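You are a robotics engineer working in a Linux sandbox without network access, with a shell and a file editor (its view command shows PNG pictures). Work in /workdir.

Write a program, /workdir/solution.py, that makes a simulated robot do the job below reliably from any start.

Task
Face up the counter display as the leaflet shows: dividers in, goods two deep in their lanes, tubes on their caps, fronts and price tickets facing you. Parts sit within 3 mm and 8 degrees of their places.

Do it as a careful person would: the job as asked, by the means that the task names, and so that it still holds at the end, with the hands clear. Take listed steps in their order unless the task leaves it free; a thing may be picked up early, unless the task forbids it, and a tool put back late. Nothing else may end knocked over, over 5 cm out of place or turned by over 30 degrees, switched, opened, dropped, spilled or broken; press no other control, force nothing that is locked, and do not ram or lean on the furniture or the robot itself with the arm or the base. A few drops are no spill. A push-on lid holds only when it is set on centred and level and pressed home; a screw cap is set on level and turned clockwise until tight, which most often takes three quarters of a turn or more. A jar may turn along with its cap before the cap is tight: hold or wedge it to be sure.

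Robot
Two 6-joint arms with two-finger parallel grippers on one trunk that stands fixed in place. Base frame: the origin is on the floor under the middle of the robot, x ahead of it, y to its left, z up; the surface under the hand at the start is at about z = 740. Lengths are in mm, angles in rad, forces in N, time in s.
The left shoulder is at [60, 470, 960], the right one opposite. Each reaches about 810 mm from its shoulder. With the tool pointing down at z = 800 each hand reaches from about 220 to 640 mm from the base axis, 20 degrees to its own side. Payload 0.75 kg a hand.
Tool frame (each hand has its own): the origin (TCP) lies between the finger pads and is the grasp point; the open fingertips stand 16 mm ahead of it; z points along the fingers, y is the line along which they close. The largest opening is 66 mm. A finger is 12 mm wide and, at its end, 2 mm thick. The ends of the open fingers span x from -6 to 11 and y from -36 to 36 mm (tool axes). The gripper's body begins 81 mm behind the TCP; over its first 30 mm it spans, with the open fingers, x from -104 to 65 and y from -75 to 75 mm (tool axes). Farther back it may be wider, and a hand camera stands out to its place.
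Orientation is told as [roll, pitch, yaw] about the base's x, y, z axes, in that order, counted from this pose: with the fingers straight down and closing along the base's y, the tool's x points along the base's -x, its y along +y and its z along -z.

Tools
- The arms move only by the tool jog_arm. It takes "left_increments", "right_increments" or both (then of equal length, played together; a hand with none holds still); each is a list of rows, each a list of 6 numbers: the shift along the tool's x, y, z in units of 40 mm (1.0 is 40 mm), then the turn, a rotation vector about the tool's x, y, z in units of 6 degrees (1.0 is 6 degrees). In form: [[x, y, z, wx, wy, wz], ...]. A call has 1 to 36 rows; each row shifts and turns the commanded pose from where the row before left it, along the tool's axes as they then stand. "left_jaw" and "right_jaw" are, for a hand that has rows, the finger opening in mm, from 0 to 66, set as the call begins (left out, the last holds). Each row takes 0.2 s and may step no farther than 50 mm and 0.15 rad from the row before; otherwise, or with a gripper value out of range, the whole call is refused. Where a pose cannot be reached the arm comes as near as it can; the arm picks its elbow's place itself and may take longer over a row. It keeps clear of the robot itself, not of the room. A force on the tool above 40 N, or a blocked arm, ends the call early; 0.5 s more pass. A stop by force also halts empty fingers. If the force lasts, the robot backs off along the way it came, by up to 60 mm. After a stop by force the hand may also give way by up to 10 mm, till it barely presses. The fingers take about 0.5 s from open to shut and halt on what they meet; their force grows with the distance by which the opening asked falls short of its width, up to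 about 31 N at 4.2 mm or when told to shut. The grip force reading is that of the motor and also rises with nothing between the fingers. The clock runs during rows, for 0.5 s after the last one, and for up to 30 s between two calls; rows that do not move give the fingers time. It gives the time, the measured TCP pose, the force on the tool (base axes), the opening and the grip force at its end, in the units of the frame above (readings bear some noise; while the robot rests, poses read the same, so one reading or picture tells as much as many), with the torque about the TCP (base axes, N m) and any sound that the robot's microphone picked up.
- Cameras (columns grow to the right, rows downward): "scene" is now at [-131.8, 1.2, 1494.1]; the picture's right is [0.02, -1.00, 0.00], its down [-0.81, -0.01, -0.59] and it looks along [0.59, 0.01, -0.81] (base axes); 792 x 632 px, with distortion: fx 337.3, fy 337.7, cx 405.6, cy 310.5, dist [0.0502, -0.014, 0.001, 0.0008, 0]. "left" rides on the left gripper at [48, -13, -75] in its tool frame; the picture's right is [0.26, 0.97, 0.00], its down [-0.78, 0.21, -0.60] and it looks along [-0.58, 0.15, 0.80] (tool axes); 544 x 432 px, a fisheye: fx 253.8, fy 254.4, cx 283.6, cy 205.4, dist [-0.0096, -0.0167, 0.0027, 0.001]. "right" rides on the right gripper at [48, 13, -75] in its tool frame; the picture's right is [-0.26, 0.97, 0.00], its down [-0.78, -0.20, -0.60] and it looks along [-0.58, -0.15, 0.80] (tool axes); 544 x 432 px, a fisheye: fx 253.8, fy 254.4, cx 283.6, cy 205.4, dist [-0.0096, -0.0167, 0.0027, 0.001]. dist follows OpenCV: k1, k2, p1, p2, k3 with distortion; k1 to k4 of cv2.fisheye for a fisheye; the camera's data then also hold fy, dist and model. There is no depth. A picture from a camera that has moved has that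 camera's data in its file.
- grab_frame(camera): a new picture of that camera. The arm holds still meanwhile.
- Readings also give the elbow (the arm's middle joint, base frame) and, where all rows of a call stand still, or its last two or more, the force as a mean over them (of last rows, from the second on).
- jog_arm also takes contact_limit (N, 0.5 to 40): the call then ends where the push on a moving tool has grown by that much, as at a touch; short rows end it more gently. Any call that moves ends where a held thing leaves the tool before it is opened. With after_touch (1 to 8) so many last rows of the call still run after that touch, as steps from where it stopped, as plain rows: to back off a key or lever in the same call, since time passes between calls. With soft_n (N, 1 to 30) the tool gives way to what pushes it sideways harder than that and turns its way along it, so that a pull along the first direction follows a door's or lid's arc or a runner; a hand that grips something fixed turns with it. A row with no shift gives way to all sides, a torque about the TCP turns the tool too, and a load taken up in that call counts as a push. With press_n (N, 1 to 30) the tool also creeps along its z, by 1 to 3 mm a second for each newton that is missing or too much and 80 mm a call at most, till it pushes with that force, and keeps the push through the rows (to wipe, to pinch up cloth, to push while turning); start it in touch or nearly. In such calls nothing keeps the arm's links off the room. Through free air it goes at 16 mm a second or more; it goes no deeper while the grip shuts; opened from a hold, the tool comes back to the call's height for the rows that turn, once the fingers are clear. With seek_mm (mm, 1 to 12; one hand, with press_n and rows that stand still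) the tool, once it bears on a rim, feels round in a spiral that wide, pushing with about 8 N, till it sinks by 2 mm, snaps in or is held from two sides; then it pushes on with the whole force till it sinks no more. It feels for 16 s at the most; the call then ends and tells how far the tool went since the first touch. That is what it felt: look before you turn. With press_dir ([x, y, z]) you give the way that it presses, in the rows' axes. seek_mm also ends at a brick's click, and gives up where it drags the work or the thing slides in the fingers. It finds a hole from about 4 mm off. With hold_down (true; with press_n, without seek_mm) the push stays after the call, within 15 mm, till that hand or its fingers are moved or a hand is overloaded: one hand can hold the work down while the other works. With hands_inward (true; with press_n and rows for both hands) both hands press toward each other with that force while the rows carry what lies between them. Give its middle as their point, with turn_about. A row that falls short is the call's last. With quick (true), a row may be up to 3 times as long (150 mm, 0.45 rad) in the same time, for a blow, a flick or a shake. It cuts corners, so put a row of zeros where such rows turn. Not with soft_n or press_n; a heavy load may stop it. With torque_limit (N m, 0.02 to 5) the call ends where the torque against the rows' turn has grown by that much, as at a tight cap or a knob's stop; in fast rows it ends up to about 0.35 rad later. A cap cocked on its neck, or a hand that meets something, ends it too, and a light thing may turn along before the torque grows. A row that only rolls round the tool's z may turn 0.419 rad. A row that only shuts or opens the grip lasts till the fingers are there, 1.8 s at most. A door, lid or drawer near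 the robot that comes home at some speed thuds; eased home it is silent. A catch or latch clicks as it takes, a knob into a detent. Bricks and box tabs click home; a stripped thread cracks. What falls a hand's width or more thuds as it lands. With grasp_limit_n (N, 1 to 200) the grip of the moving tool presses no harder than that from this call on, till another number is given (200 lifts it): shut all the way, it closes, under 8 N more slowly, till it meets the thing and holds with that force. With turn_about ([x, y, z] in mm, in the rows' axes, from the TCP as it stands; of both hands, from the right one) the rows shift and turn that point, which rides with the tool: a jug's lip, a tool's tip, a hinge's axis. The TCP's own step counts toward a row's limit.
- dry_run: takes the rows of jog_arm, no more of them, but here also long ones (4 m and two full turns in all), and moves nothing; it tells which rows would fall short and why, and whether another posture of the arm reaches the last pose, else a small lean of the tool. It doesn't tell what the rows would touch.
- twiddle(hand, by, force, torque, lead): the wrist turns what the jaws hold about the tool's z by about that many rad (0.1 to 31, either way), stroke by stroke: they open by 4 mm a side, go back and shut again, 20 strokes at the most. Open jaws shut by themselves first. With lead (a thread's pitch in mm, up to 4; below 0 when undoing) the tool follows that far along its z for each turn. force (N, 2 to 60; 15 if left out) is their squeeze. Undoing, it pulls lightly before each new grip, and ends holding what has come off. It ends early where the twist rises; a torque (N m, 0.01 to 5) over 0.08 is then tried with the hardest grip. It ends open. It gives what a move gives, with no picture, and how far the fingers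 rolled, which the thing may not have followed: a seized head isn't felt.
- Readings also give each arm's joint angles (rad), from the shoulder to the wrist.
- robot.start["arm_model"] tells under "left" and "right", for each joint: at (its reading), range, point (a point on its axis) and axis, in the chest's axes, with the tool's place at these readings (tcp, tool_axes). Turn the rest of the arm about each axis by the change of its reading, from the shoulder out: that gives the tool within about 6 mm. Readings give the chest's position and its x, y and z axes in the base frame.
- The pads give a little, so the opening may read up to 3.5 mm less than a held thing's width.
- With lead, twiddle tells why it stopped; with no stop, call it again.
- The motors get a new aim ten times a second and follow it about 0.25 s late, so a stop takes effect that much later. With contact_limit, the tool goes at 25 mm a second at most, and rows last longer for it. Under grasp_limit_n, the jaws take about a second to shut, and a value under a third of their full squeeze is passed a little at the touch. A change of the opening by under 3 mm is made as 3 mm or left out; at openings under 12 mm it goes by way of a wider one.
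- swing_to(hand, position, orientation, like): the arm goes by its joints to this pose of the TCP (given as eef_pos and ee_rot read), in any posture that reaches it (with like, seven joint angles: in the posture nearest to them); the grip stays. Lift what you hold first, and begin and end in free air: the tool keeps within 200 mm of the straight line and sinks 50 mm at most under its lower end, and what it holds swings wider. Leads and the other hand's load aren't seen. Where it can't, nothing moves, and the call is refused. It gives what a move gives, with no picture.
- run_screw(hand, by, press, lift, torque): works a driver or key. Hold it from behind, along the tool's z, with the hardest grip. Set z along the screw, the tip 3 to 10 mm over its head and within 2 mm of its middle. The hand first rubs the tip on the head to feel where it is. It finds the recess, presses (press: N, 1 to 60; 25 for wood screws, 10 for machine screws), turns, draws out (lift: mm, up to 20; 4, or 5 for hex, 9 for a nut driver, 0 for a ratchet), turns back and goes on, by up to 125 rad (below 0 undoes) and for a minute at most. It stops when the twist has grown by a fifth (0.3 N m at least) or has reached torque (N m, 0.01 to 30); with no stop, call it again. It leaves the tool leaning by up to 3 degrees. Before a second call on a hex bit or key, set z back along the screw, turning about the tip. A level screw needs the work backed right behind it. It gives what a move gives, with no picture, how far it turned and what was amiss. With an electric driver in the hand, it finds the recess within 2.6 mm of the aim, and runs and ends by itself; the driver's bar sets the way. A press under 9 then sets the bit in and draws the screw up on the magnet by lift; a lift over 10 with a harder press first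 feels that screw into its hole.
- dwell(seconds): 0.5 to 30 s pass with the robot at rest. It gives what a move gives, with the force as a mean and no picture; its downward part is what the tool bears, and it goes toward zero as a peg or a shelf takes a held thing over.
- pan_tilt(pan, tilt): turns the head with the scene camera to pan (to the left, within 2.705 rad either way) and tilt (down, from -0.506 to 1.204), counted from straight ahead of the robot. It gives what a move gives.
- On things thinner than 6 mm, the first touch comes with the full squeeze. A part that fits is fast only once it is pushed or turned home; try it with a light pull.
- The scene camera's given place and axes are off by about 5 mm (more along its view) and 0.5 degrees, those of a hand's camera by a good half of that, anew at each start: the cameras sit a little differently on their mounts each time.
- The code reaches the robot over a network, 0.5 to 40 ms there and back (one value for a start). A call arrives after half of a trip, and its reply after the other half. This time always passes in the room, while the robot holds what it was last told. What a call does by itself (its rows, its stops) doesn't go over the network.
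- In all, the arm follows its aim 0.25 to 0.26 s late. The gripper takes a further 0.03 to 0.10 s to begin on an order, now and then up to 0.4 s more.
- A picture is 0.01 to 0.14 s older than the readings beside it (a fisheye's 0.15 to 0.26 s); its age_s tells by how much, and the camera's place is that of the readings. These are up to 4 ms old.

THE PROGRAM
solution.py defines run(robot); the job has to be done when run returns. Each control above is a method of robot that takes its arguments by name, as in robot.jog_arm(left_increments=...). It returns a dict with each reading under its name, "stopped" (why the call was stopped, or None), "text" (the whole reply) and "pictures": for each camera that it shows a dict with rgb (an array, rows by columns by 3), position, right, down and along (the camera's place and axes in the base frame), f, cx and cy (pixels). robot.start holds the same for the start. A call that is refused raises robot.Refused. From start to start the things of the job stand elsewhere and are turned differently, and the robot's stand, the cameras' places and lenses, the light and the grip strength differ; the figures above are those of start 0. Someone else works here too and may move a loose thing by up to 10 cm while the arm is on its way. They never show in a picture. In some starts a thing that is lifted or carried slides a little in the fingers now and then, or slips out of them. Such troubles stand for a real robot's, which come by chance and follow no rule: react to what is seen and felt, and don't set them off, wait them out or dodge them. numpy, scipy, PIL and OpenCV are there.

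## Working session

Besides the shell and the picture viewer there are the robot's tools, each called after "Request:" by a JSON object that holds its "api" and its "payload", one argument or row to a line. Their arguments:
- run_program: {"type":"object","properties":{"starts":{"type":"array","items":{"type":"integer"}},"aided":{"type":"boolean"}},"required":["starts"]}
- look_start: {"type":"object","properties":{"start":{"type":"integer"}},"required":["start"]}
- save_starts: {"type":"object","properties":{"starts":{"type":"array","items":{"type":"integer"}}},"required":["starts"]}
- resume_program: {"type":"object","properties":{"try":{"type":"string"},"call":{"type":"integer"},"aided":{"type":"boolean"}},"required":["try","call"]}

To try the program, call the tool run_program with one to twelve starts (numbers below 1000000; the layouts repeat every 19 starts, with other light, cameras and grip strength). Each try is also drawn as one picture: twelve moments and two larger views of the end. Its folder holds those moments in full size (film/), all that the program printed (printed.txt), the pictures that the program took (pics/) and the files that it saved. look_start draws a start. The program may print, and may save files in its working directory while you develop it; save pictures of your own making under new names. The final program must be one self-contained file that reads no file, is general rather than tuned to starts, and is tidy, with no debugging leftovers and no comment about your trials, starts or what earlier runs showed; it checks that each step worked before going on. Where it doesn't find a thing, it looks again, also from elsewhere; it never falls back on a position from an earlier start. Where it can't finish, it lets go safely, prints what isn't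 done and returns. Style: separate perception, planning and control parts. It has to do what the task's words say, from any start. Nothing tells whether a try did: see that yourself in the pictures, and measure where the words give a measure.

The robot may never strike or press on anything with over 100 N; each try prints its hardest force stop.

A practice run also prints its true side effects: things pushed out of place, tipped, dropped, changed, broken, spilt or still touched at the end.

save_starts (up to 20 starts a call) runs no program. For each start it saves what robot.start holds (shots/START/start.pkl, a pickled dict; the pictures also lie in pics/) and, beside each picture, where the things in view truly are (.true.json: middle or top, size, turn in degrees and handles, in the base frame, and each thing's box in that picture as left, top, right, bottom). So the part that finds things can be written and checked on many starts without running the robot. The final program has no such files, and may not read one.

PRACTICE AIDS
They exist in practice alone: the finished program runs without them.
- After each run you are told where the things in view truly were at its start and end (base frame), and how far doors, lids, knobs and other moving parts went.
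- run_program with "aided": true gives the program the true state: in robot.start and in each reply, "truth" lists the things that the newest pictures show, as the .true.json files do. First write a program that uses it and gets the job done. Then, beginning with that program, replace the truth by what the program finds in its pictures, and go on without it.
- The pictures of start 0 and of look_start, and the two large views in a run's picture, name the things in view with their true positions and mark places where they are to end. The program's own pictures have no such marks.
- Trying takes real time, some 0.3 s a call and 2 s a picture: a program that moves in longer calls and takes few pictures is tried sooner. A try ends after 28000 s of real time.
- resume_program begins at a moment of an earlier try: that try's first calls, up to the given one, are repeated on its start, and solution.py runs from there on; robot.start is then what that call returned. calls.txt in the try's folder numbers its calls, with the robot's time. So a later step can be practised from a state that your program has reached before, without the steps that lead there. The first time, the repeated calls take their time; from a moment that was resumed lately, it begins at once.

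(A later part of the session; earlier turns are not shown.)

```bash
cd /workdir && wc -l src/*.py && cat src/d_finder.py
```

```text
   268 src/a_geometry.py
   139 src/b_models.py
   309 src/b_things.py
   278 src/c_vision.py
   114 src/c_watch.py
   253 src/d_belief.py
   182 src/d_finder.py
   101 src/e_paths.py
   338 src/f_plans.py
   206 src/g_arm.py
   137 src/h_rig.py
   246 src/i_carry.py
   111 src/j_job.py
  2682 total


# ======================================================================
# Perception: finding things
# ======================================================================

CLEAR_LEAD, PRINT_LEAD = 3000.0, 400.0
CLOSE_RANGE, LOOKS_AROUND = 480.0, 4
BARE_TABLE = Body(Shape([block((200, 1000), (-1000, 1000), (700, TABLE_Z), TABLE_COLOUR)]), pose())


def spot_grid(xs, ys, step):
    return corners(np.arange(xs[0], xs[1] + 1, step), np.arange(ys[0], ys[1] + 1, step), (0,))


def facing_share(view, thing):
    """How squarely a camera looks at a thing's front or back: 1 from straight ahead, 0 from edge-on."""
    return abs(unit(transform(inverse(thing.pose), view.pose[:3, 3]) - thing.shape.centre)[0])


def print_lead(thing):
    """By how much their prints speak for the way round that goods are believed to be."""
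    return thing.facing[0] - thing.facing[1:].max() if thing.kind in GOODS else np.inf


def is_sure(thing):
    """Whether a thing has been seen from close by, and no other way of turning it fits the pictures nearly as well."""
    if thing.missing or not thing.confirmed or print_lead(thing) < PRINT_LEAD:
        return False
    if thing.votes is None:
        return True
    count = len(thing.votes)
    rivals = np.abs(wrap(np.arange(count) - np.argmax(thing.votes), count)) > 2
    return thing.votes.max() - thing.votes[rivals].max() > CLEAR_LEAD


def is_doubtful(thing):
    """Whether looks from all sides have not borne out a find, so that the thing may well be elsewhere."""
    return thing.is_loose and not thing.confirmed and thing.looks >= LOOKS_AROUND


class Finder:
    """Finds the display and the things in pictures, and notices when a thing is no longer where it was."""

    def __init__(self, scene):
        self.scene = scene

    def find_display(self, sense, view):
        """Look for the display, and the leaflet behind it, in a picture of the whole table."""
        scene = self.scene
        balance(view, [Body(TABLE, standing(380, 0, TABLE_Z))])
        spots = spot_grid((260, 520), (-460, 460), 20) + TABLE_Z * UP
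        found = Search(view).against([BARE_TABLE]).locate(DISPLAY, spots, pose(turn_z(np.linspace(-0.3, 0.3, 7))), 20)
        scene.settle(scene.display, found.pose, 15)
        if found.quality < 2 or scene.observe(sense, view).get(scene.display, 0) < 0.6:
            return False
        spots = transform(scene.display.pose, spot_grid((340, 560), (-260, 260), 20))
        found = Search(view).against(scene.present()).locate(LEAFLET, spots, pose(turn_z(np.linspace(-0.45, 0.45, 15))), 20)
        leaflet = Body(LEAFLET, found.pose)

        def place(x):
            leaflet.local = nudged(found.pose, x)
        align([(view, [leaflet], scene.present() + [leaflet])], place, np.diag((12 * RESTING * [1, 1, 1, 1, 1, 0.3]) ** 2))
        leaflet.hand_over(scene.display)
        scene.backdrop.append(leaflet)
        return True

    def look(self, sense, view, others=(), suspect=None, only=False, thorough=False):
        """Learn from a picture. Loose things that fit it badly are checked on; if thorough, all that are not sure.

        The suspect may have shifted more than usual; with only, no other thing is checked on.
        """
        scene, search = self.scene, Search(view)
        seen = scene.observe(sense, view, others)
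        before = [(thing.local, thing.missing) for thing in scene.things]
        for thing in [suspect] if only else sorted(scene.things, key=lambda thing: thing.missing):
            around, support = scene.present(but=[thing]) + [sense.body, *others], seen.get(thing)
            if thing is suspect and seen.get(thing, 1) < PLAINLY_SEEN:
                support = self.refit(view, thing, around, support)
            if thing.is_loose and (seen.get(thing, 1) < WELL_SEEN and support < WELL_SEEN or thorough and not is_sure(thing)):
                self.check(search.against(around), thing, support)
            elif thing is suspect and thing in seen and thing.place is thing.carrier is None and support < BARELY_SEEN:
                thing.missing, thing.looks = True, 0
            if thing.missing and (thorough or thing in seen) or thorough and is_doubtful(thing):
                self.seek(search.against(around), thing)
        if any(thing.local is not local or thing.missing != missing for thing, (local, missing) in zip(scene.things, before)):
            seen = scene.observe(sense, view, others)
        for thing in scene.things:
            if view.fisheye and seen.get(thing, 0) >= FAIRLY_SEEN and np.linalg.norm(thing.centre - view.pose[:3, 3]) < CLOSE_RANGE:
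                thing.confirmed |= seen[thing] >= WELL_SEEN
                thing.was_seen |= thing.confirmed
                if thing.carrier is None and print_lead(thing) < 6 * PRINT_LEAD:
                    self.face(view, thing, scene.present() + [sense.body, *others])
        return seen

    def refit(self, view, thing, around, support):
        """Fit a thing anew, up to a centimetre off; it is believed there if that clearly betters its support, which is given.

        A ticket seen edge-on would fit in many ways.
        """
        if thing.kind in TICKETS and facing_share(view, thing) < 0.5:
            return support
        origin, modes, bodies, fits = thing.local, freedom(thing), around + [thing], []
        slides = 12 * modes * ([1, 0, 1, 0, 1, 0] if thing.carrier else 1)
        for step in [np.zeros(6), *likely_steps(view, expected_edges(view, thing, bodies), slides)]:
            def place(x):
                thing.local = nudged(nudged(origin, step), x)
            fit = align([(view, [thing], bodies)], place, 4 * modes @ modes.T)
            fits.append((fit.support[thing] * min(fit.count[thing] / 25, 1) - 0.12 * step.any(), thing.local))
        best, found = max(fits, key=lambda fit: fit[0])
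        thing.local = origin
        if best < max(support + 0.06, FAIRLY_SEEN):
            return support
        self.scene.settle(thing, found, 2)
        return best

    @staticmethod
    def face(view, thing, bodies):
        """Weigh by its prints which way round a thing is, and believe it to be the likeliest way."""
        if facing_share(view, thing) < 0.3:
            return
        ways = thing.local @ thing.kind.twins[:len(thing.facing)]
        for index, way in enumerate(ways):
            thing.local = way
            thing.facing[index] += print_evidence(view, thing, bodies)
        best = np.argmax(thing.facing) if print_lead(thing) < -PRINT_LEAD / 2 else 0
        thing.local, thing.facing = ways[best], thing.facing[np.arange(len(ways)) ^ best]

    def adopt(self, thing, at, votes, spread=5.0):
        """Believe a thing to be where a search has found it, which a closer look has yet to confirm."""
        thing.missing, thing.confirmed, thing.place, thing.looks = False, False, None, 0
        self.scene.settle(thing, at, spread)
        thing.votes, thing.facing = votes, np.zeros(len(thing.stance))

    def check(self, search, thing, support):
        """Weigh how a loose thing is turned and whether it was moved. support: how well its edges fit, if any show."""
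        gain, shown, whole = search.score(thing.shape, thing.pose, 2500)
        if shown < 0.45 * whole or search.view.fisheye and np.linalg.norm(thing.centre - search.view.pose[:3, 3]) > 1.3 * CLOSE_RANGE:
            return
        span, looks = 24 if support is None or support < WELL_SEEN else 4, thing.looks
        found = search.locate(thing.shape, thing.spot + spot_grid((-span, span), (-span, span), 8), thing.stance, 8)
        moved = np.linalg.norm(transform(found.pose, thing.shape.centre) - thing.centre) > 10 or thing.turn_from(found.pose) > 0.4
        if span > 4 and (moved or not thing.confirmed) and found.gains.max() > max(gain + CLEAR_LEAD, 0.5 * shown):
            self.adopt(thing, found.pose, found.gains.max(0))
        elif gain < 0.5 * shown and (not thing.confirmed if support is None else support < BARELY_SEEN):
            thing.missing, looks = True, 0
        elif thing.votes is not None:
            thing.votes = thing.votes + found.gains.max(0)
            yaw = np.argmax(thing.votes)
            best = found.poses[np.argmax(found.gains[:, yaw]), yaw]
            if thing.turn_from(best) > 0.4:
                self.adopt(thing, best, thing.votes)
        thing.looks = looks

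    def seek(self, search, thing):
        """Look for a missing or doubtful thing: a ticket in the rack, anything else all over the table.

        What has been seen and lost may have fallen over.
        """
        scene, shape, finds = self.scene, thing.shape, []
        if thing.kind in TICKETS:
            yaws = np.repeat([0, np.pi], len(RACK_Y))
            poses = scene.display.pose @ standing(0, np.tile(RACK_Y, 2), RACK_Z, yaws)
            gains, shown, whole = search.score(shape, poses, 2500)
            best = np.argmax(gains - CLEAR_LEAD * (yaws > 0))
            if gains[best] > 1.5 * shown[best] and shown[best] > 0.35 * whole[best]:
                self.adopt(thing, poses[best], None, 1)
            return
        spots = spot_grid((TABLE_X[0] + 12, 420), (TABLE_Y[0] + 12, TABLE_Y[1] - 12), 10)
        spots = transform(scene.display.pose, spots[DISPLAY.hull.distance(spots + 10 * UP) > 3])
        if not thing.missing:
            spots = spots[np.linalg.norm(spots - thing.spot, axis=1) > 60]
        for ways in thing.kind.stances[:None if thing.was_seen else 1]:
            middle = transform(ways[0, 0], shape.centre)
            at, shown = search.lookup(spots[:, None] + np.c_[[0.3, 1.0, 1.4, 1.7]] * middle)
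            likely = spots[(search.surprise[at] * shown).max(1) > 3]
            found = search.locate(shape, likely, ways, 10) if len(likely) else None
            if found is not None and found.quality > 1.5 and found.share > (0.35 if thing.missing else 0.55):
                finds.append(found)
        if finds:
            found = max(finds, key=lambda find: find.gains.max())
            self.adopt(thing, found.pose, found.gains.max(0))
```

```bash
cd /workdir && cat src/c_watch.py src/c_vision.py
```

```text
# ======================================================================
# Perception: searching a picture by colour
# ======================================================================

SURPRISE, MOTLEY = 9.0, 3.5


def tints(colours):
    """Brightness and a hue vector, such that shade changes mostly the first."""
    opponent = (colours @ OPPONENT.T).astype(np.float32)
    return np.concatenate([np.log(opponent[..., :1] + 30), opponent[..., 1:] / (opponent[..., :1] + 50)], -1)


def mismatch(seen, expected):
    """How unlike two tints are, in squared tolerances; a hue may be much paler or deeper than expected."""
    strength = np.hypot(expected[..., 1], expected[..., 2]) + 1e-6
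    off = seen - expected
    along = (off[..., 1] * expected[..., 1] + off[..., 2] * expected[..., 2]) / strength
    across = (off[..., 1] * expected[..., 2] - off[..., 2] * expected[..., 1]) / strength
    return (off[..., 0] / 0.2) ** 2 + (along / (0.025 + 0.3 * strength)) ** 2 + (across / (0.022 + 0.08 * strength)) ** 2


def most_surprise(shape):
    return MOTLEY if shape.motley else SURPRISE


@dataclass
class Sighting:
    """The best pose of a shape for each way of turning it, and how much of the picture each would explain."""
    poses: np.ndarray
    gains: np.ndarray
    quality: float
    share: float

    @property
    def pose(self):
        return self.poses.reshape(-1, 4, 4)[np.argmax(self.gains)]


class Search:
    """A picture read against the bodies that are known, to find what else it shows."""

    def __init__(self, view):
        self.view, self.layers = view, {}
        self.grid = view.grid(2) - 0.5
        self.depth = self.surprise = None

    @cached_property
    def seen(self):
        return tints(self.view.rgb * self.view.gain)

    @cached_property
    def rays(self):
        return self.view.rays(self.grid.reshape(-1, 2))

    @cached_property
    def inside(self):
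        return self.view.shows(self.view.grid(1), 2)

    def layer(self, body):
        key = body, body.pose.tobytes()
        if key not in self.layers:
            eye, rotation = self.view.pose[:3, 3], body.pose[:3, :3]
            depth, paint, normal = body.shape.cast((eye - body.pose[:3, 3]) @ rotation, self.rays @ rotation)
            hit = np.flatnonzero(np.isfinite(depth))
            self.layers[key] = hit, depth[hit], lit(paint[hit], normal[hit] @ rotation[2])
        return self.layers[key]

    def against(self, bodies):
        """Note how far away these bodies are at each pixel, and how badly they explain its colour."""
        count = len(self.rays)
        depth, colour, most = np.full(count, 1e4), np.tile(WALL_COLOUR, (count, 1)), np.full(count, MOTLEY)
        for body in bodies:
            hit, far, paint = self.layer(body)
            nearer = far < depth[hit]
            hit = hit[nearer]
            depth[hit], colour[hit], most[hit] = far[nearer], paint[nearer], most_surprise(body.shape)

        def image(values, method):
            small = values.reshape(*self.grid.shape[:2], -1).astype(np.float32)
            return cv2.resize(small, self.inside.shape[::-1], interpolation=method)
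        self.depth = image(depth, cv2.INTER_NEAREST) * self.inside
        self.surprise = np.minimum(mismatch(self.seen, tints(image(colour, cv2.INTER_LINEAR))), image(most, cv2.INTER_NEAREST))
        return self

    def lookup(self, points):
        """The pixels of points, and whether they are in plain view."""
        column, row = np.moveaxis(np.clip(np.rint(self.view.pixels(points)), 0, np.array(self.inside.shape[::-1]) - 1).astype(int), -1, 0)
        return (row, column), self.depth[row, column] > np.linalg.norm(points - self.view.pose[:3, 3], axis=-1) - 12

    def score(self, shape, poses, count):
        """For each pose: how much better the picture is explained with the shape there, and its area in view, and in all."""
        points, normals, paint, area = shape.swatches
        points, normals = transform(poses, points[:count]), normals[:count] @ np.swapaxes(poses[..., :3, :3], -1, -2)
        weight = np.maximum(np.sum(normals * unit(self.view.pose[:3, 3] - points), -1), 0) * area / points.shape[-2]
        at, shown = self.lookup(points)
        gain = self.surprise[at] - np.minimum(mismatch(self.seen[at], tints(lit(paint[:count], normals[..., 2]))), most_surprise(shape))
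        return np.sum(weight * shown * gain, -1), np.sum(weight * shown, -1), np.sum(weight, -1)

    def locate(self, shape, spots, ways, step):
        """Where a shape fits best, given spots on a grid of that step and the ways in which it may rest on a spot."""
        turned = ways.reshape(-1, 4, 4)
        for trials, count, keep in ((turned[::min(1 + len(turned) // 12, 3)], 80, 25), (turned, 200, 1)):
            gains = np.array([self.score(shape, shifted(trial, spots), count)[0] for trial in trials])
            spots = spots[np.argsort(-gains.max(0))[:keep]] if keep > 1 else spots[gains.argmax(1)]
        poses = shifted(turned, spots)
        for size in (0.6 * step, 0.3 * step, 0.15 * step):
            poses = shifted(poses[:, None], corners((-size, 0, size), (-size, 0, size), (0,)))
            poses = poses[np.arange(len(poses)), self.score(shape, poses, 700)[0].argmax(1)]
        gains, shown, whole = self.score(shape, poses, 2500)
        best = np.argmax(gains)
        return Sighting(poses.reshape(ways.shape), gains.reshape(ways.shape[:-2]), gains[best] / max(shown[best], 1), shown[best] / whole[best])


# ======================================================================
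# Perception: cameras and edge tracking
# ======================================================================

MODEL_ERROR = 0.4
OPPONENT = np.array([[1 / 3, 1 / 3, 1 / 3], [1.0, -1.0, 0.0], [0.6, 0.6, -1.2]], np.float32)


class View:
    """A picture with its lens and the pose of its camera."""

    def __init__(self, picture):
        self.rgb = picture["rgb"].astype(np.float32)
        self.fisheye = picture["model"] == "fisheye"
        self.focal = np.array([picture["f"], picture["fy"]])
        self.middle = np.array([picture["cx"], picture["cy"]])
        self.dist = np.array(picture["dist"], float)
        u, _, vt = np.linalg.svd(np.c_[picture["right"], picture["down"], picture["along"]])
        self.pose = pose(u @ vt, picture["position"])
        self.gain = np.ones(3)

    def distort(self, xy):
        k, r2 = self.dist, np.sum(xy * xy, -1, keepdims=True)
        if self.fisheye:
            return xy * (1 + r2 * (k[0] + r2 * (k[1] + r2 * (k[2] + r2 * k[3]))))
        r2 = np.minimum(r2, 3.0)
        cross = 2 * xy[..., :1] * xy[..., 1:]
        return (xy * (1 + r2 * (k[0] + r2 * (k[1] + r2 * k[4])))
                + cross * k[[2, 3]] + (r2 + 2 * xy * xy) * k[[3, 2]])

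    def pixels(self, points, camera=None):
        camera = self.pose if camera is None else camera
        local = (np.asarray(points, float) - camera[:3, 3]) @ camera[:3, :3]
        if self.fisheye:
            r = np.linalg.norm(local[..., :2], axis=-1, keepdims=True) + 1e-9
            xy = local[..., :2] / r * np.arctan2(r, local[..., 2:])
        else:
            xy = local[..., :2] / np.maximum(local[..., 2:], 1.0)
        return self.distort(xy) * self.focal + self.middle

    def rays(self, pixels):
        seen = (np.asarray(pixels, float) - self.middle) / self.focal
        xy = seen.copy()
        for _ in range(6):
            xy += seen - self.distort(xy)
        if self.fisheye:
            r = np.linalg.norm(xy, axis=-1, keepdims=True) + 1e-9
            local = np.concatenate([xy / r * np.sin(r), np.cos(r)], -1)
        else:
            local = unit(np.concatenate([xy, np.ones_like(xy[..., :1])], -1))
        return local @ self.pose[:3, :3].T

    def on_level(self, pixels, z):
        rays, eye = self.rays(pixels), self.pose[:3, 3]
        return eye + rays * ((z - eye[2]) / np.minimum(rays[..., 2], -1e-3))[..., None]

    def shows(self, pixels, margin=4):
        size = np.array(self.rgb.shape[1::-1]) - 1
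        inside = np.all((pixels > margin) & (pixels < size - margin), -1)
        if self.fisheye:
            inside &= np.linalg.norm(pixels - self.middle, axis=-1) < IMAGE_CIRCLE - margin
        return inside

    def sample(self, pixels):
        """Balanced colours at any array of pixel positions."""
        flat = np.asarray(pixels, np.float32).reshape(len(pixels), -1, 2)
        parts = [cv2.remap(self.rgb, flat[i:i + 30000], None, cv2.INTER_LINEAR, borderMode=cv2.BORDER_REPLICATE)
                 for i in range(0, len(flat), 30000)]
        return np.concatenate(parts).reshape(np.shape(pixels)[:-1] + (3,)) * self.gain.astype(np.float32)

    @cached_property
    def gradients(self):
        smooth = cv2.GaussianBlur(self.rgb, (0, 0), 1.5)
        return np.dstack([cv2.Sobel(smooth, -1, 1, 0), cv2.Sobel(smooth, -1, 0, 1)]) / 2

    def grid(self, step):
        rows, columns = np.mgrid[step // 2:self.rgb.shape[0]:step, step // 2:self.rgb.shape[1]:step]
        return np.stack([columns, rows], -1).astype(float)


def lit(paint, upward):
    """A paint's colour on faces whose normals point so far upward."""
    return paint * (0.6 + 0.4 * np.clip(upward, -0.5, 1))[..., None]


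def render(view, bodies, pixels):
    """Depth, expected colour and body index (-1 for none) at a list of pixels."""
    rays, eye = view.rays(pixels), view.pose[:3, 3]
    depth, colour = np.full(len(rays), np.inf), np.tile(WALL_COLOUR, (len(rays), 1))
    owner = np.full(len(rays), -1)
    for index, body in enumerate(bodies):
        rotation = body.pose[:3, :3]
        found, paint, normal = body.shape.cast((eye - body.pose[:3, 3]) @ rotation, rays @ rotation)
        nearer = found < depth
        depth[nearer], colour[nearer], owner[nearer] = found[nearer], lit(paint[nearer], normal[nearer] @ rotation[2]), index
    return depth, colour, owner


def balance(view, bodies):
    """Set the view's colour gains so that its light surfaces look as the models say."""
    pixels = view.grid(16).reshape(-1, 2)
    pixels = pixels[view.shows(pixels)]
    _, expected, owner = render(view, bodies, pixels)
    view.gain = np.ones(3)
    seen = view.sample(pixels) + 1
    light = (owner >= 0) & (expected.min(1) > 150) & (seen.min(1) > 50)
    if light.sum() > 8:
        view.gain = np.median(expected[light] / seen[light], 0)


@dataclass
class Edges:
    """Points on a body's visible edges, with the colour step expected across each."""
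    body: Body
    points: np.ndarray
    pixels: np.ndarray
    normals: np.ndarray
    steps: np.ndarray
    noise: np.ndarray
    found: np.ndarray = None
    weight: np.ndarray = None


def expected_edges(view, body, bodies, only_prints=False):
    """Sample the edges of one body that the view should show, but none with another body's edge close beside it."""
    eye, spacing = transform(inverse(body.pose), view.pose[:3, 3]), 2.5 if only_prints else 5.0
    ends = np.vstack([body.shape.marks] + [s.points[s.outline(eye)] for s in body.shape.solids if s.tracked and not only_prints])
    length = np.linalg.norm(np.diff(view.pixels(transform(body.pose, ends)), axis=1)[:, 0], axis=1)
    count = np.diff(np.floor(np.cumsum(np.r_[0, np.minimum(length, 700)]) / spacing)).astype(int)
    edge = np.repeat(np.arange(len(ends)), count)
    part = (np.arange(len(edge)) - np.repeat(np.cumsum(count) - count, count) + 0.5) / count[edge]
    run = ends[edge, 1] - ends[edge, 0]
    points = ends[edge, 0] + run * part[:, None]
    pixels = view.pixels(transform(body.pose, points))
    along = unit(view.pixels(transform(body.pose, points + 0.1 * unit(run))) - pixels)
    normals = along[:, ::-1] * [-1, 1]
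    index = np.flatnonzero(view.shows(pixels, 6))
    distance = np.linalg.norm(points[index] - eye, axis=1)
    beside = np.clip(3 * view.focal[0] / distance, 2, 7)
    offsets = np.array(np.broadcast_arrays(-1.2, 1.2, -0.05, 0.05, -beside, beside))
    depth, colour, owner = render(view, bodies, (pixels[index] + offsets[..., None] * normals[index]).reshape(-1, 2))
    depth, colour, own = depth.reshape(6, -1), colour.reshape(6, -1, 3) @ OPPONENT.T, owner.reshape(6, -1) == bodies.index(body)
    steps = colour[1] - colour[0]
    crisp = (np.linalg.norm(colour[3] - colour[2], axis=1) > 8) | (edge[index] < len(body.shape.marks))
    rivalled = (np.linalg.norm(colour[4:] - colour[:2], axis=2) > 18) & ~(own[4:] & own[:2])
    good = (crisp & ~rivalled.any(0) & (depth[2:4].max(0) > distance - 0.8) & (depth[:2].min(0) > distance - 25)
            & (np.linalg.norm(steps, axis=1) > 10))
    index = index[good]
    noise = np.hypot(1.0, MODEL_ERROR * view.focal[0] / distance[good])
    return Edges(body, points[index], pixels[index], normals[index], steps[good], noise)


def edge_response(view, edges, reach):
    """Offsets across the edges, and at each the strength of a colour step of the expected kind."""
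    offsets = np.arange(-int(2 * reach) - 3, int(2 * reach) + 4) / 2
    across = edges.pixels[:, None] + offsets[:, None] * edges.normals[:, None]
    along = edges.normals[:, None, ::-1] * [1, -1]
    profile = sum(view.sample(across + t * along) for t in (-2, -1, 0, 1, 2)) @ OPPONENT.T / 5
    step = profile[:, 4:] - profile[:, :-4]
    wanted = np.broadcast_to(edges.steps[:, None], step.shape).copy()
    unsure = np.abs(edges.steps[:, 0]) < 0.5 * np.linalg.norm(edges.steps[:, 1:], axis=1) + 30
    wanted[unsure, :, 0] = np.sign(step[unsure, :, 0]) * np.maximum(np.abs(wanted[unsure, :, 0]), 20)
    return offsets[2:-2], np.maximum(np.sum(step * unit(wanted), -1), 0)


def match_edges(view, edges, reach):
    """Find for each edge point the likeliest colour step within its reach."""
    if not len(edges.points):
        edges.found, edges.weight = edges.pixels, np.zeros(0)
        return
    offsets, strength = edge_response(view, edges, reach.max())
    inner = strength[:, 1:-1]
    enough = 0.35 * np.linalg.norm(edges.steps, axis=1, keepdims=True) + 6
    peak = (inner >= strength[:, :-2]) & (inner > strength[:, 2:])
    far = np.abs(offsets[1:-1]) / reach[:, None]
    merit = peak * (far <= 1) * np.tanh(inner / enough) * np.exp(-0.5 * far ** 2)
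    best, rows = merit.argmax(1) + 1, np.arange(len(merit))
    before, top, after = (strength[rows, best + k] for k in (-1, 0, 1))
    fine = np.clip(0.25 * (after - before) / (2 * top - before - after + 1e-6), -0.25, 0.25)
    edges.found = edges.pixels + (offsets[best] + fine)[:, None] * edges.normals
    edges.weight = (merit.max(1) > 0) * np.clip((top - 4) / enough[:, 0], 0, 1)


def edge_merit(view, pixels, normals, steps):
    """How well edges would lie on real ones, for each of several trial sets of their pixels."""
    at = np.clip(np.rint(pixels), 0, np.array(view.rgb.shape[1::-1]) - 1).astype(int)
    filters = ((normals[:, :, None] * (unit(steps) @ OPPONENT * view.gain)[:, None, :]).reshape(-1, 6)).astype(np.float32)
    strength = np.einsum("snk,nk->sn", view.gradients[at[..., 1], at[..., 0]], filters)
    size = np.linalg.norm(steps, axis=1)
    return np.clip(strength / (0.4 * size + 10), -0.3, 1) @ np.minimum(size, 60)


def print_evidence(view, body, bodies):
    """How much speaks for a body's prints being where they are expected; negative if they are not there."""
    edges = expected_edges(view, body, bodies, only_prints=True)
    shifts = corners((-1.5, 0, 1.5), (-1.5, 0, 1.5), (0,))[:, None, :2]
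    best = edge_merit(view, edges.pixels + shifts, edges.normals, edges.steps).max()
    return best - 0.5 * np.minimum(np.linalg.norm(edges.steps, axis=1), 60).sum()


def best_shift(view, edge_sets, reach):
    """The shift in the picture that lays the expected edges best on real ones."""
    shifts = np.stack(np.meshgrid(*[np.arange(-reach, reach + 1, 2.0)] * 2), -1).reshape(-1, 2)
    parts = [np.vstack([getattr(e, k) for e in edge_sets]) for k in ("pixels", "normals", "steps")]
    pixels, normals, steps = (part[::1 + len(part) // 300] for part in parts)
    merit = edge_merit(view, pixels + shifts[:, None], normals, steps)
    return shifts[np.argmax(merit * (1 - 0.15 * np.sum(shifts ** 2, 1) / reach ** 2))]


def likely_steps(view, edges, modes, count=4):
    """A few unlike mixes of some ways to move a body that lay its edges well on real ones, found by random trials."""
    body, keep = edges.body, slice(None, None, 1 + len(edges.points) // 200)
    steps = np.random.default_rng(0).uniform(-1, 1, (5000, 6)) @ modes.T
    poses = pose(Rotation.from_rotvec(steps[:, 3:]).as_matrix() @ body.local[:3, :3], body.local[:3, 3] + steps[:, :3])
    points = transform(body.pose @ inverse(body.local) @ poses, edges.points[keep])
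    merit = edge_merit(view, view.pixels(points), edges.normals[keep], edges.steps[keep])
    for _ in range(count):
        best = np.argmax(merit)
        merit[np.linalg.norm(points - points[best], axis=2).mean(1) < 3.5] = -np.inf
        yield steps[best]


@dataclass
class Fit:
    """What an alignment found: its unknowns, their covariance and how well each body fits."""
    x: np.ndarray
    covariance: np.ndarray
    support: dict
    count: dict


def align(sightings, place, covariance, search=0, doubts=(2.0, 1.0, 0.5, 0.2, 0.0)):
    """Fit unknowns x, of mean zero and the given covariance, so that the models' edges lie on the pictures'.

    sightings: (view, bodies to track, all bodies in that view) for each picture.
    place(x) sets the poses of the views and bodies. Each round looks for edges within so many standard
    deviations as its doubt says. With search, a shift of up to so many pixels is sought first.
    """
    prior, probe = np.linalg.inv(covariance), 1e-3 * np.sqrt(np.diag(covariance))
    x = np.zeros(len(prior))

    def across(values):
        place(values)
        return np.concatenate([np.sum(view.pixels(transform(e.body.pose, e.points)) * e.normals, 1) for view, e in sets])

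    for doubt in ((None,) if search else ()) + tuple(doubts):
        place(x)
        sets = [(view, expected_edges(view, body, bodies)) for view, tracked, bodies in sightings for body in tracked]
        ends = np.cumsum([len(e.points) for _, e in sets])[:-1]
        here = across(x)
        slopes = np.stack([(across(x + p * d) - here) / p for p, d in zip(probe, np.eye(len(x)))], 1)
        noise = np.concatenate([e.noise for _, e in sets])
        if doubt is None:
            reach = np.full(len(noise), 10.0)
            for view, _, _ in sightings:
                own = [e for v, e in sets if v is view]
                shift = best_shift(view, own, search)
                for edges in own:
                    edges.found, edges.weight = edges.pixels + shift, np.ones(len(edges.pixels))
        else:
            reach = 2 * noise + doubt * np.minimum(np.sqrt(np.sum(slopes @ covariance * slopes, 1)), 12)
            for (view, edges), part in zip(sets, np.split(reach, ends)):
                match_edges(view, edges, part)
        weight = np.concatenate([e.weight for _, e in sets])
        error = here - np.concatenate([np.sum(e.found * e.normals, 1) for _, e in sets])
        for width in (0.8, 0.6, 0.45, 0.35, 0.3):
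            trust = weight / (1 + (error / (width * reach)) ** 2) ** 2 / (0.6 * reach) ** 2
            information = slopes.T @ (slopes * trust[:, None]) + prior
            step = -np.linalg.solve(information, slopes.T @ (trust * error) + prior @ x)
            x, error = x + step, error + slopes @ step
    place(x)
    support, count = {}, {}
    for (_, edges), good in zip(sets, np.split(weight * (np.abs(error) < 1.2 * noise), ends)):
        support[edges.body] = support.get(edges.body, 0) + good.sum()
        count[edges.body] = count.get(edges.body, 0) + len(good)
    return Fit(x, np.linalg.inv(information), {b: support[b] / max(count[b], 1) for b in count}, count)
```

```bash
cd /workdir && cat src/d_belief.py src/h_rig.py
```

```text
# ======================================================================
# Perception: what is where
# ======================================================================

RESTING = np.array([1, 1, 0.02, 0.0003, 0.0003, 0.015])
SLOTTED = np.array([0.2, 0.5, 0.6, 0.015, 0.025, 0.004])
FREE = np.array([1, 1, 1, 0.015, 0.015, 0.015])
PINCHED = np.array([1, 0.25, 1, 0.004, 0.02, 0.004])
BARELY_SEEN, FAIRLY_SEEN, WELL_SEEN, PLAINLY_SEEN = 0.28, 0.38, 0.5, 0.7
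MOST_ASKEW = 6 * DEG
PICTURE_NOISE = np.array([0.12, 0.12, 0.12, 0.001, 0.001, 0.001])


def freedom(thing):
    """The ways in which a thing may have moved a little: on its foot, in a slot, or between the fingers."""
    if thing.carrier is None:
        return np.diag(SLOTTED if thing.kind in TICKETS else FREE if thing.place and thing.place.depth else RESTING)
    lever = np.cross(np.eye(3), thing.local[:3, 3]).T
    return np.block([[np.eye(3), lever], [np.zeros((3, 3)), np.eye(3)]]) * PINCHED


class Belief:
    """A Kalman filter over all that is uncertain. Each owner keeps its own mean and is nudged from here."""

    def __init__(self):
        self.rows, self.covariance = {}, np.zeros((0, 0))

    def reset(self, owner, spread):
        if owner not in self.rows:
            self.rows[owner] = len(self.covariance) + np.arange(len(spread))
            self.covariance = np.pad(self.covariance, (0, len(spread)))
        self.loosen(owner, spread, np.zeros(len(spread)))

    def loosen(self, owner, spread, keep=None):
        """Add doubt, given as standard deviations or as a matrix whose columns are ways to move."""
        rows = self.rows[owner]
        if keep is not None:
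            self.covariance[rows] *= keep[:, None]
            self.covariance[:, rows] *= keep
        modes = np.diag(spread) if spread.ndim == 1 else spread
        self.covariance[np.ix_(rows, rows)] += modes @ modes.T

    def project(self, slopes):
        """The map from the state to the owners' pose errors, and their covariance as one picture sees them."""
        projection = np.zeros((6 * len(slopes), len(self.covariance)))
        for index, (owner, slope) in enumerate(slopes.items()):
            projection[6 * index:6 * index + 6, self.rows[owner]] = slope
        return projection, projection @ self.covariance @ projection.T + np.diag(np.tile(PICTURE_NOISE ** 2, len(slopes)))

    def absorb(self, projection, before, fit):
        gain = np.linalg.solve(before, projection @ self.covariance).T
        self.covariance -= gain @ (before - fit.covariance) @ gain.T
        self.covariance = (self.covariance + self.covariance.T) / 2
        step = gain @ fit.x
        for owner, rows in self.rows.items():
            owner.nudge(step[rows])


class HandSense:
    """Where a hand and its camera truly are: the motors' readings plus errors learned from pictures.

    The errors are the joints' zeros, their bending under load, a shift and turn of the tool, a shift and
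    tilt of the shoulder, and a passing part that is forgotten as the arm moves.
    """
    DOUBT = np.r_[0.012, 0.012, 0.018, 0.04, 0.03, 0.05, 0.001, 0.005, 0.006, 0.006, [1.0] * 3, [0.004] * 3,
                  [2.5] * 3, [0.002] * 2, 0.0015, 0.0015, 0.002, 0.003, 0.003, 0.003]
    range, learns = 430.0, True

    def __init__(self, hand, belief):
        self.name, self.model, self.belief = hand, Kinematics(hand), belief
        self.errors, self.payload = np.zeros(len(self.DOUBT)), 0.0
        self.motors = self.last_seen = np.zeros(6)
        self.body = Body(hand_shape(WIDE_OPEN), pose())
        self.mount = pose()
        belief.reset(self, self.DOUBT)

    def effects(self, q):
        """How each error shows in the joint angles."""
        tool, slope, none = self.model.tool(q), self.model.jacobian(q), np.zeros((3, 3))
        tilts = np.vstack([np.cross(np.eye(3)[:2], tool[:3, 3] - self.model.shoulder).T, np.eye(3)[:, :2]])
        twists = np.c_[np.block([[tool[:3, :3], none], [none, tool[:3, :3]]]), np.eye(6)[:, :3], tilts]
        weighted = slope.T * [1, 1, 1, 4e4, 4e4, 4e4]
        return np.c_[np.eye(6), np.diag(self.model.torques(q, self.payload))[:, 1:5],
                     np.linalg.solve(weighted @ slope + 30 * np.eye(6), weighted @ twists), np.eye(6)]

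    def motors_for(self, q):
        """The readings at which the arm truly has a posture."""
        return q - self.effects(q) @ self.errors

    def update(self):
        self.q = self.motors
        for _ in range(2):
            self.q = self.motors + self.q - self.motors_for(self.q)
        self.body.local = self.model.tool(self.q)

    def nudge(self, step):
        self.errors += step
        self.update()

    def age(self):
        """Forget the passing errors as far as the arm has moved since its last picture."""
        keep = np.ones(len(self.DOUBT))
        keep[-6:] = 0.97 * np.exp(-np.linalg.norm(self.motors - self.last_seen) / 0.6)
        self.belief.loosen(self, self.DOUBT * np.sqrt(1.00002 - keep ** 2), keep)
        self.last_seen = self.motors
        self.nudge(self.errors * (keep - 1))

    def slope(self):
        return self.model.jacobian(self.q) @ self.effects(self.q)

    def bodies(self, q=None):
        """The arm and its fingers as they are, or as they would be in a posture."""
        if q is None:
            return [self.model.body(self.q), self.body]
        return [self.model.body(q), Body(self.body.shape, self.model.tool(q))]

    def find_mount(self, picture, reading):
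        """Place the camera on the hand by the open fingers in its picture."""
        view, fingers = View(picture), Body(hand_shape(WIDE_OPEN), pose())
        view.gain = np.full(3, 190 / np.percentile(view.rgb, 85))
        told = inverse(reading) @ view.pose

        def place(x):
            view.pose = nudged(told, x)
        align([(view, [fingers], [fingers])], place, np.diag(np.repeat([2.0, 0.003], 3) ** 2), 0, (2, 1.5, 1, 0.5, 0.2, 0))
        self.mount = view.pose


class HeadSense:
    """Where the scene camera truly is. Once it no longer learns, its pictures only tell whether things are still there."""
    name, mount, range, learns = "scene", pose(), np.inf, True

    def __init__(self, view, belief):
        self.body = Body(Shape([block((-1, 1), (-1, 1), (-9, -8), BLACK, False)]), view.pose)
        self.nudge = self.body.nudge
        belief.reset(self, np.repeat([5.0, 0.009], 3))

    def age(self):
        pass

    @staticmethod
    def slope():
        return np.eye(6)


class Scene:
    """The display, the things and the rest of the table as the pictures have shown them."""

    def __init__(self):
        self.belief = Belief()
        self.hands = [HandSense(hand, self.belief) for hand in SIDES]
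        self.display = Body(DISPLAY, standing(380, 0, TABLE_Z))
        self.table = Body(TABLE, pose(), self.display)
        self.backdrop = [Body(CARTONS, pose(), self.display)]
        self.things = [Thing(kind.shape, pose(), kind=kind, missing=True) for kind in STOCK]

    def bodies(self, but=()):
        """All that has to be kept clear of."""
        return [body for body in [self.display, self.table] + self.backdrop + self.things if body not in but]

    def present(self, but=()):
        """All that pictures should show."""
        return self.bodies([*but] + [thing for thing in self.things if thing.missing]) + [ROBOT_BASE]

    def where(self, place):
        return self.display.pose @ place.local

    def offset(self, thing):
        """The pose of a placed thing, counted from its place."""
        return inverse(self.where(thing.place)) @ thing.pose

    def sits_well(self, thing, tolerance=3.0):
        """Whether a placed thing is within so many mm of its place and square to it. A groove or slot holds it in line."""
        off = self.offset(thing)
        if max(abs(wrap(yaw_of(off), thing.kind.period)), tilt_of(off)) > MOST_ASKEW:
            return False
        return off[2, 3] < 2.5 if thing.place.depth else np.linalg.norm(off[:2, 3]) < tolerance

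    def settle(self, body, at, spread):
        """Believe a body to be at a pose, within so many mm, whatever was believed before."""
        body.local = at
        self.belief.reset(body, spread * (freedom(body) if isinstance(body, Thing) else RESTING * [1, 1, 1, 1, 1, 0.15]))

    def take(self, thing, sense, grasp, twist):
        """Believe a thing to be in a hand: shifted to the fingers' middle and, unless it is round, lying flat on them."""
        thing.hand_over(sense.body)
        local = thing.local @ standing(0, 0, 0, twist)
        pinch = transform(local, grasp.pose[:3, 3])
        swivel = np.zeros(3) if thing.kind.round else np.cross(local[:3, :3] @ grasp.pose[:3, 1], (0, 1, 0))
        thing.local = nudged(local, np.r_[0, -pinch[1], 0, swivel], pinch)
        thing.place, thing.votes, thing.looks, sense.payload = None, None, 0, thing.kind.mass
        self.belief.reset(thing, 1.5 * freedom(thing))

    def leave(self, thing, sense, at, place):
        """Believe a thing to have left a hand and to rest at a pose."""
        thing.carrier, thing.place, sense.payload = None, place, 0.0
        self.settle(thing, at, 2)

    def fit(self, sense, view, tracked, bodies, search):
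        """Align a picture with the models; the scene itself stays as it is."""
        senses = [sense] + [hand for hand in self.hands if hand is not sense and any(b.carrier is hand.body for b in tracked)]
        movers = [each.body for each in senses] + tracked
        origins = [body.local for body in movers]
        projection, covariance = self.belief.project({each: each.slope() for each in senses} | {body: np.eye(6) for body in tracked})

        def place(x):
            for body, origin, step in zip(movers, origins, x.reshape(-1, 6)):
                body.local = nudged(origin, step)
            view.pose = sense.body.pose @ sense.mount
        fit = align([(view, tracked, bodies)], place, covariance, search, (1, 0.6, 0.3, 0.15, 0, 0) if search else (2.2, 1, 0.4, 0, 0))
        place(0 * fit.x)
        return projection, covariance, fit

    def can_track(self, body, sense, view):
        """A held tube is too near its hand's camera; a divider edge-on and low over the deck cannot be told from a groove."""
        if body is self.display or body.kind is not DIVIDER:
            return body.carrier is not sense.body or not body.kind.round
        return (abs(transform(inverse(body.pose), view.pose[:3, 3])[1]) > 60 or body.pose[2, 3] < self.table.pose[2, 3] + 10
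                or DISPLAY.hull.distance(transform(inverse(self.display.pose), body.pose[:3, 3])) > 30)

    def observe(self, sense, view, others=()):
        """Learn from a picture. Gives for each body that should show clearly how well it does."""
        sense.age()
        view.pose = sense.body.pose @ sense.mount
        bodies = self.present() + [sense.body, *others]
        balance(view, bodies)
        near = [b for b in [self.display] + [thing for thing in self.things if sense.learns or thing.is_loose]
                if b in bodies and np.linalg.norm(b.centre - view.pose[:3, 3]) < sense.range + b.shape.radius]
        tracked = [b for b in near if self.can_track(b, sense, view) and len(expected_edges(view, b, bodies).points) >= 10]
        for body in tracked:
            if body is not self.display:
                self.belief.loosen(body, 0.15 * freedom(body))
        seen = {}
        while tracked:
            tries = [self.fit(sense, view, tracked, bodies, 0)]
            if overall(tries[0][2]) < 0.6:
                tries.append(self.fit(sense, view, tracked, bodies, 40))
            projection, covariance, fit = max(tries, key=lambda result: overall(result[2]))
            seen.update({b: fit.support[b] for b in tracked if fit.count[b] >= 20})
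            if not sense.learns:
                break
            if min(fit.support.values()) >= FAIRLY_SEEN:
                self.belief.absorb(projection, covariance, fit)
                break
            tracked = [b for b in tracked if fit.support[b] >= FAIRLY_SEEN]
        view.pose = sense.body.pose @ sense.mount
        return seen


def overall(fit):
    return sum(fit.support[b] * n for b, n in fit.count.items()) / max(sum(fit.count.values()), 1)


# ======================================================================
# Control: travelling and looking
# ======================================================================

PARK = np.array([-0.6, -0.6, 1.9, 0.0, 1.5, 0.0])
HEAD_POSES = ((0.0, 0.9), (0.25, 0.8), (-0.25, 0.8), (0.0, 1.05))
SEARCH_POINTS = ((290, 120), (290, -120), (110, 300), (110, -300), (-60, 150), (-60, -150), (330, 350), (330, -350),
                 (20, 480), (20, -480), (160, 0))


class Rig:
    """Both arms and all cameras: takes the arms through free air and keeps the scene up to date."""

    def __init__(self, robot):
        self.robot, self.rng = robot, np.random.default_rng(0)
        self.scene = Scene()
        self.finder, self.planner = Finder(self.scene), Planner(self.scene, self.rng)
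        self.arms = {sense.name: Arm(robot, sense) for sense in self.scene.hands}
        self.head = None
        self.search_points = itertools.cycle(SEARCH_POINTS)
        for hand, arm in self.arms.items():
            arm.sense.find_mount(robot.start["pictures"][hand], arm.reading)

    def other(self, arm):
        return next(other for other in self.arms.values() if other is not arm)

    def mover(self, arm, but=()):
        held = [thing for thing in self.scene.things if thing.carrier is arm.sense.body]
        load = (held[0].kind.cloud, held[0].local) if held else ()
        return Mover(arm.model, self.scene.bodies(but=[*held, *but]) + self.other(arm).sense.bodies(), arm.gap, *load)

    def route(self, arm, goal):
        """A free way to a posture; it passes above all things if both its ends are that high."""
        mover = self.mover(arm)
        high = replace(mover, bodies=mover.bodies + [Body(ANY_THING, self.scene.table.pose)])
        for option in ([high] if high.clearance(np.array([arm.q, goal])).min() > 15 else []) + [mover]:
            route = option.route(arm.q, goal, self.rng)
            if route is not None:
                return route
        raise Trouble(f"the {arm.hand} arm finds no free way")

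    def go(self, arm, q):
        """Travel to a posture, with the other arm out of the way."""
        self.park(self.other(arm))
        self.travel(arm, q)

    def post_watcher(self, arm, thing, visit):
        """Send the other hand to where it can watch a visit; gives its sense, or None if there is no such place."""
        other = self.other(arm)
        q = self.planner.lookout(other.sense, arm.sense, thing, visit)
        if q is not None:
            with suppress(Trouble):
                self.travel(other, q)
                other.open()
                return other.sense
            self.park(other)
        return None

    def park(self, *arms):
        for arm in arms or self.arms.values():
            if np.abs(arm.q - PARK).max() > 0.15:
                self.travel(arm, PARK)

    def travel(self, arm, q):
        for _ in range(3):
            with suppress(FellShort):
                return arm.travel(self.route(arm, q))
        raise Trouble(f"the {arm.hand} arm does not get there")

    def withdraw(self, arm):
        """Draw a hand back or up from among the things, along the roomiest straight line."""
        back = -arm.pose[:3, 2]
        tools = [shifted(arm.pose, length * unit(way)) for length in (90, 45) for way in (back, 2 * back + UP, back + 2 * UP, UP)]
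        tool = self.mover(arm).roomiest(arm.q, tools)
        if tool is not None:
            with suppress(Trouble):
                arm.slide(tool)

    def picture(self, camera):
        return View(self.robot.grab_frame(camera=camera)["pictures"][camera])

    def look(self, sense, **options):
        """Learn from a new picture; gives for each body that should show how well it does."""
        arms = [body for hand in self.scene.hands if hand is not sense for body in hand.bodies()]
        return self.finder.look(sense, self.picture(sense.name), arms, **options)

    def inspect(self, point, distance=280.0, azimuth=None, suspect=None):
        """Look at a point from above all things, with the hand that gets there most easily."""
        for arm in sorted(self.arms.values(), key=lambda arm: np.linalg.norm(arm.pose[:2, 3] - point[:2])):
            q = self.planner.vantage(arm.sense, point, distance, azimuth)
            if q is not None:
                with suppress(Trouble):
                    self.go(arm, q)
                    arm.open()
                    return self.look(arm.sense, suspect=suspect, thorough=True)
        return {}

    def survey(self):
        """Find the display, let each hand learn its errors there, and take stock of the table."""
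        self.park()
        for pan, tilt in HEAD_POSES:
            self.robot.pan_tilt(pan=pan, tilt=tilt)
            view = self.picture("scene")
            self.head = HeadSense(view, self.scene.belief)
            if self.finder.find_display(self.head, view):
                break
        else:
            raise Trouble("the display is not to be seen")
        for arm in self.arms.values():
            q = self.planner.vantage(arm.sense, transform(self.scene.display.pose, (100, 0, 30)), 330)
            if q is not None:
                self.go(arm, q)
                self.look(arm.sense)
        self.finder.look(self.head, view, thorough=True)
        self.head.learns = False

    def find_all(self):
        """Look from one place after another until every thing is found, and which way it faces is clear."""
        for _ in range(len(STOCK) * LOOKS_AROUND):
            unsure = [thing for thing in self.scene.things if thing.place is None and not is_sure(thing)
                      and thing.looks < LOOKS_AROUND + (thing.missing or is_doubtful(thing)) * len(SEARCH_POINTS)]
            if not unsure:
                break
            thing = min(unsure, key=lambda thing: (
                thing.missing, min(np.linalg.norm(thing.centre - arm.pose[:3, 3]) for arm in self.arms.values())))
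            count, thing.looks = thing.looks, thing.looks + 1
            if count < LOOKS_AROUND and not thing.missing:
                self.inspect(thing.centre, 280, yaw_of(thing.pose) + np.pi * count if 0 < count < 3 else None, thing)
            elif count == 0:
                self.park()
                self.look(self.head, thorough=True)
            elif count < LOOKS_AROUND and thing.pose[2, 3] > 0:
                self.inspect(thing.centre, 330, (count - 2) * 1.2)
            else:
                self.inspect(transform(self.scene.display.pose, (*next(self.search_points), 60)), 330)
```

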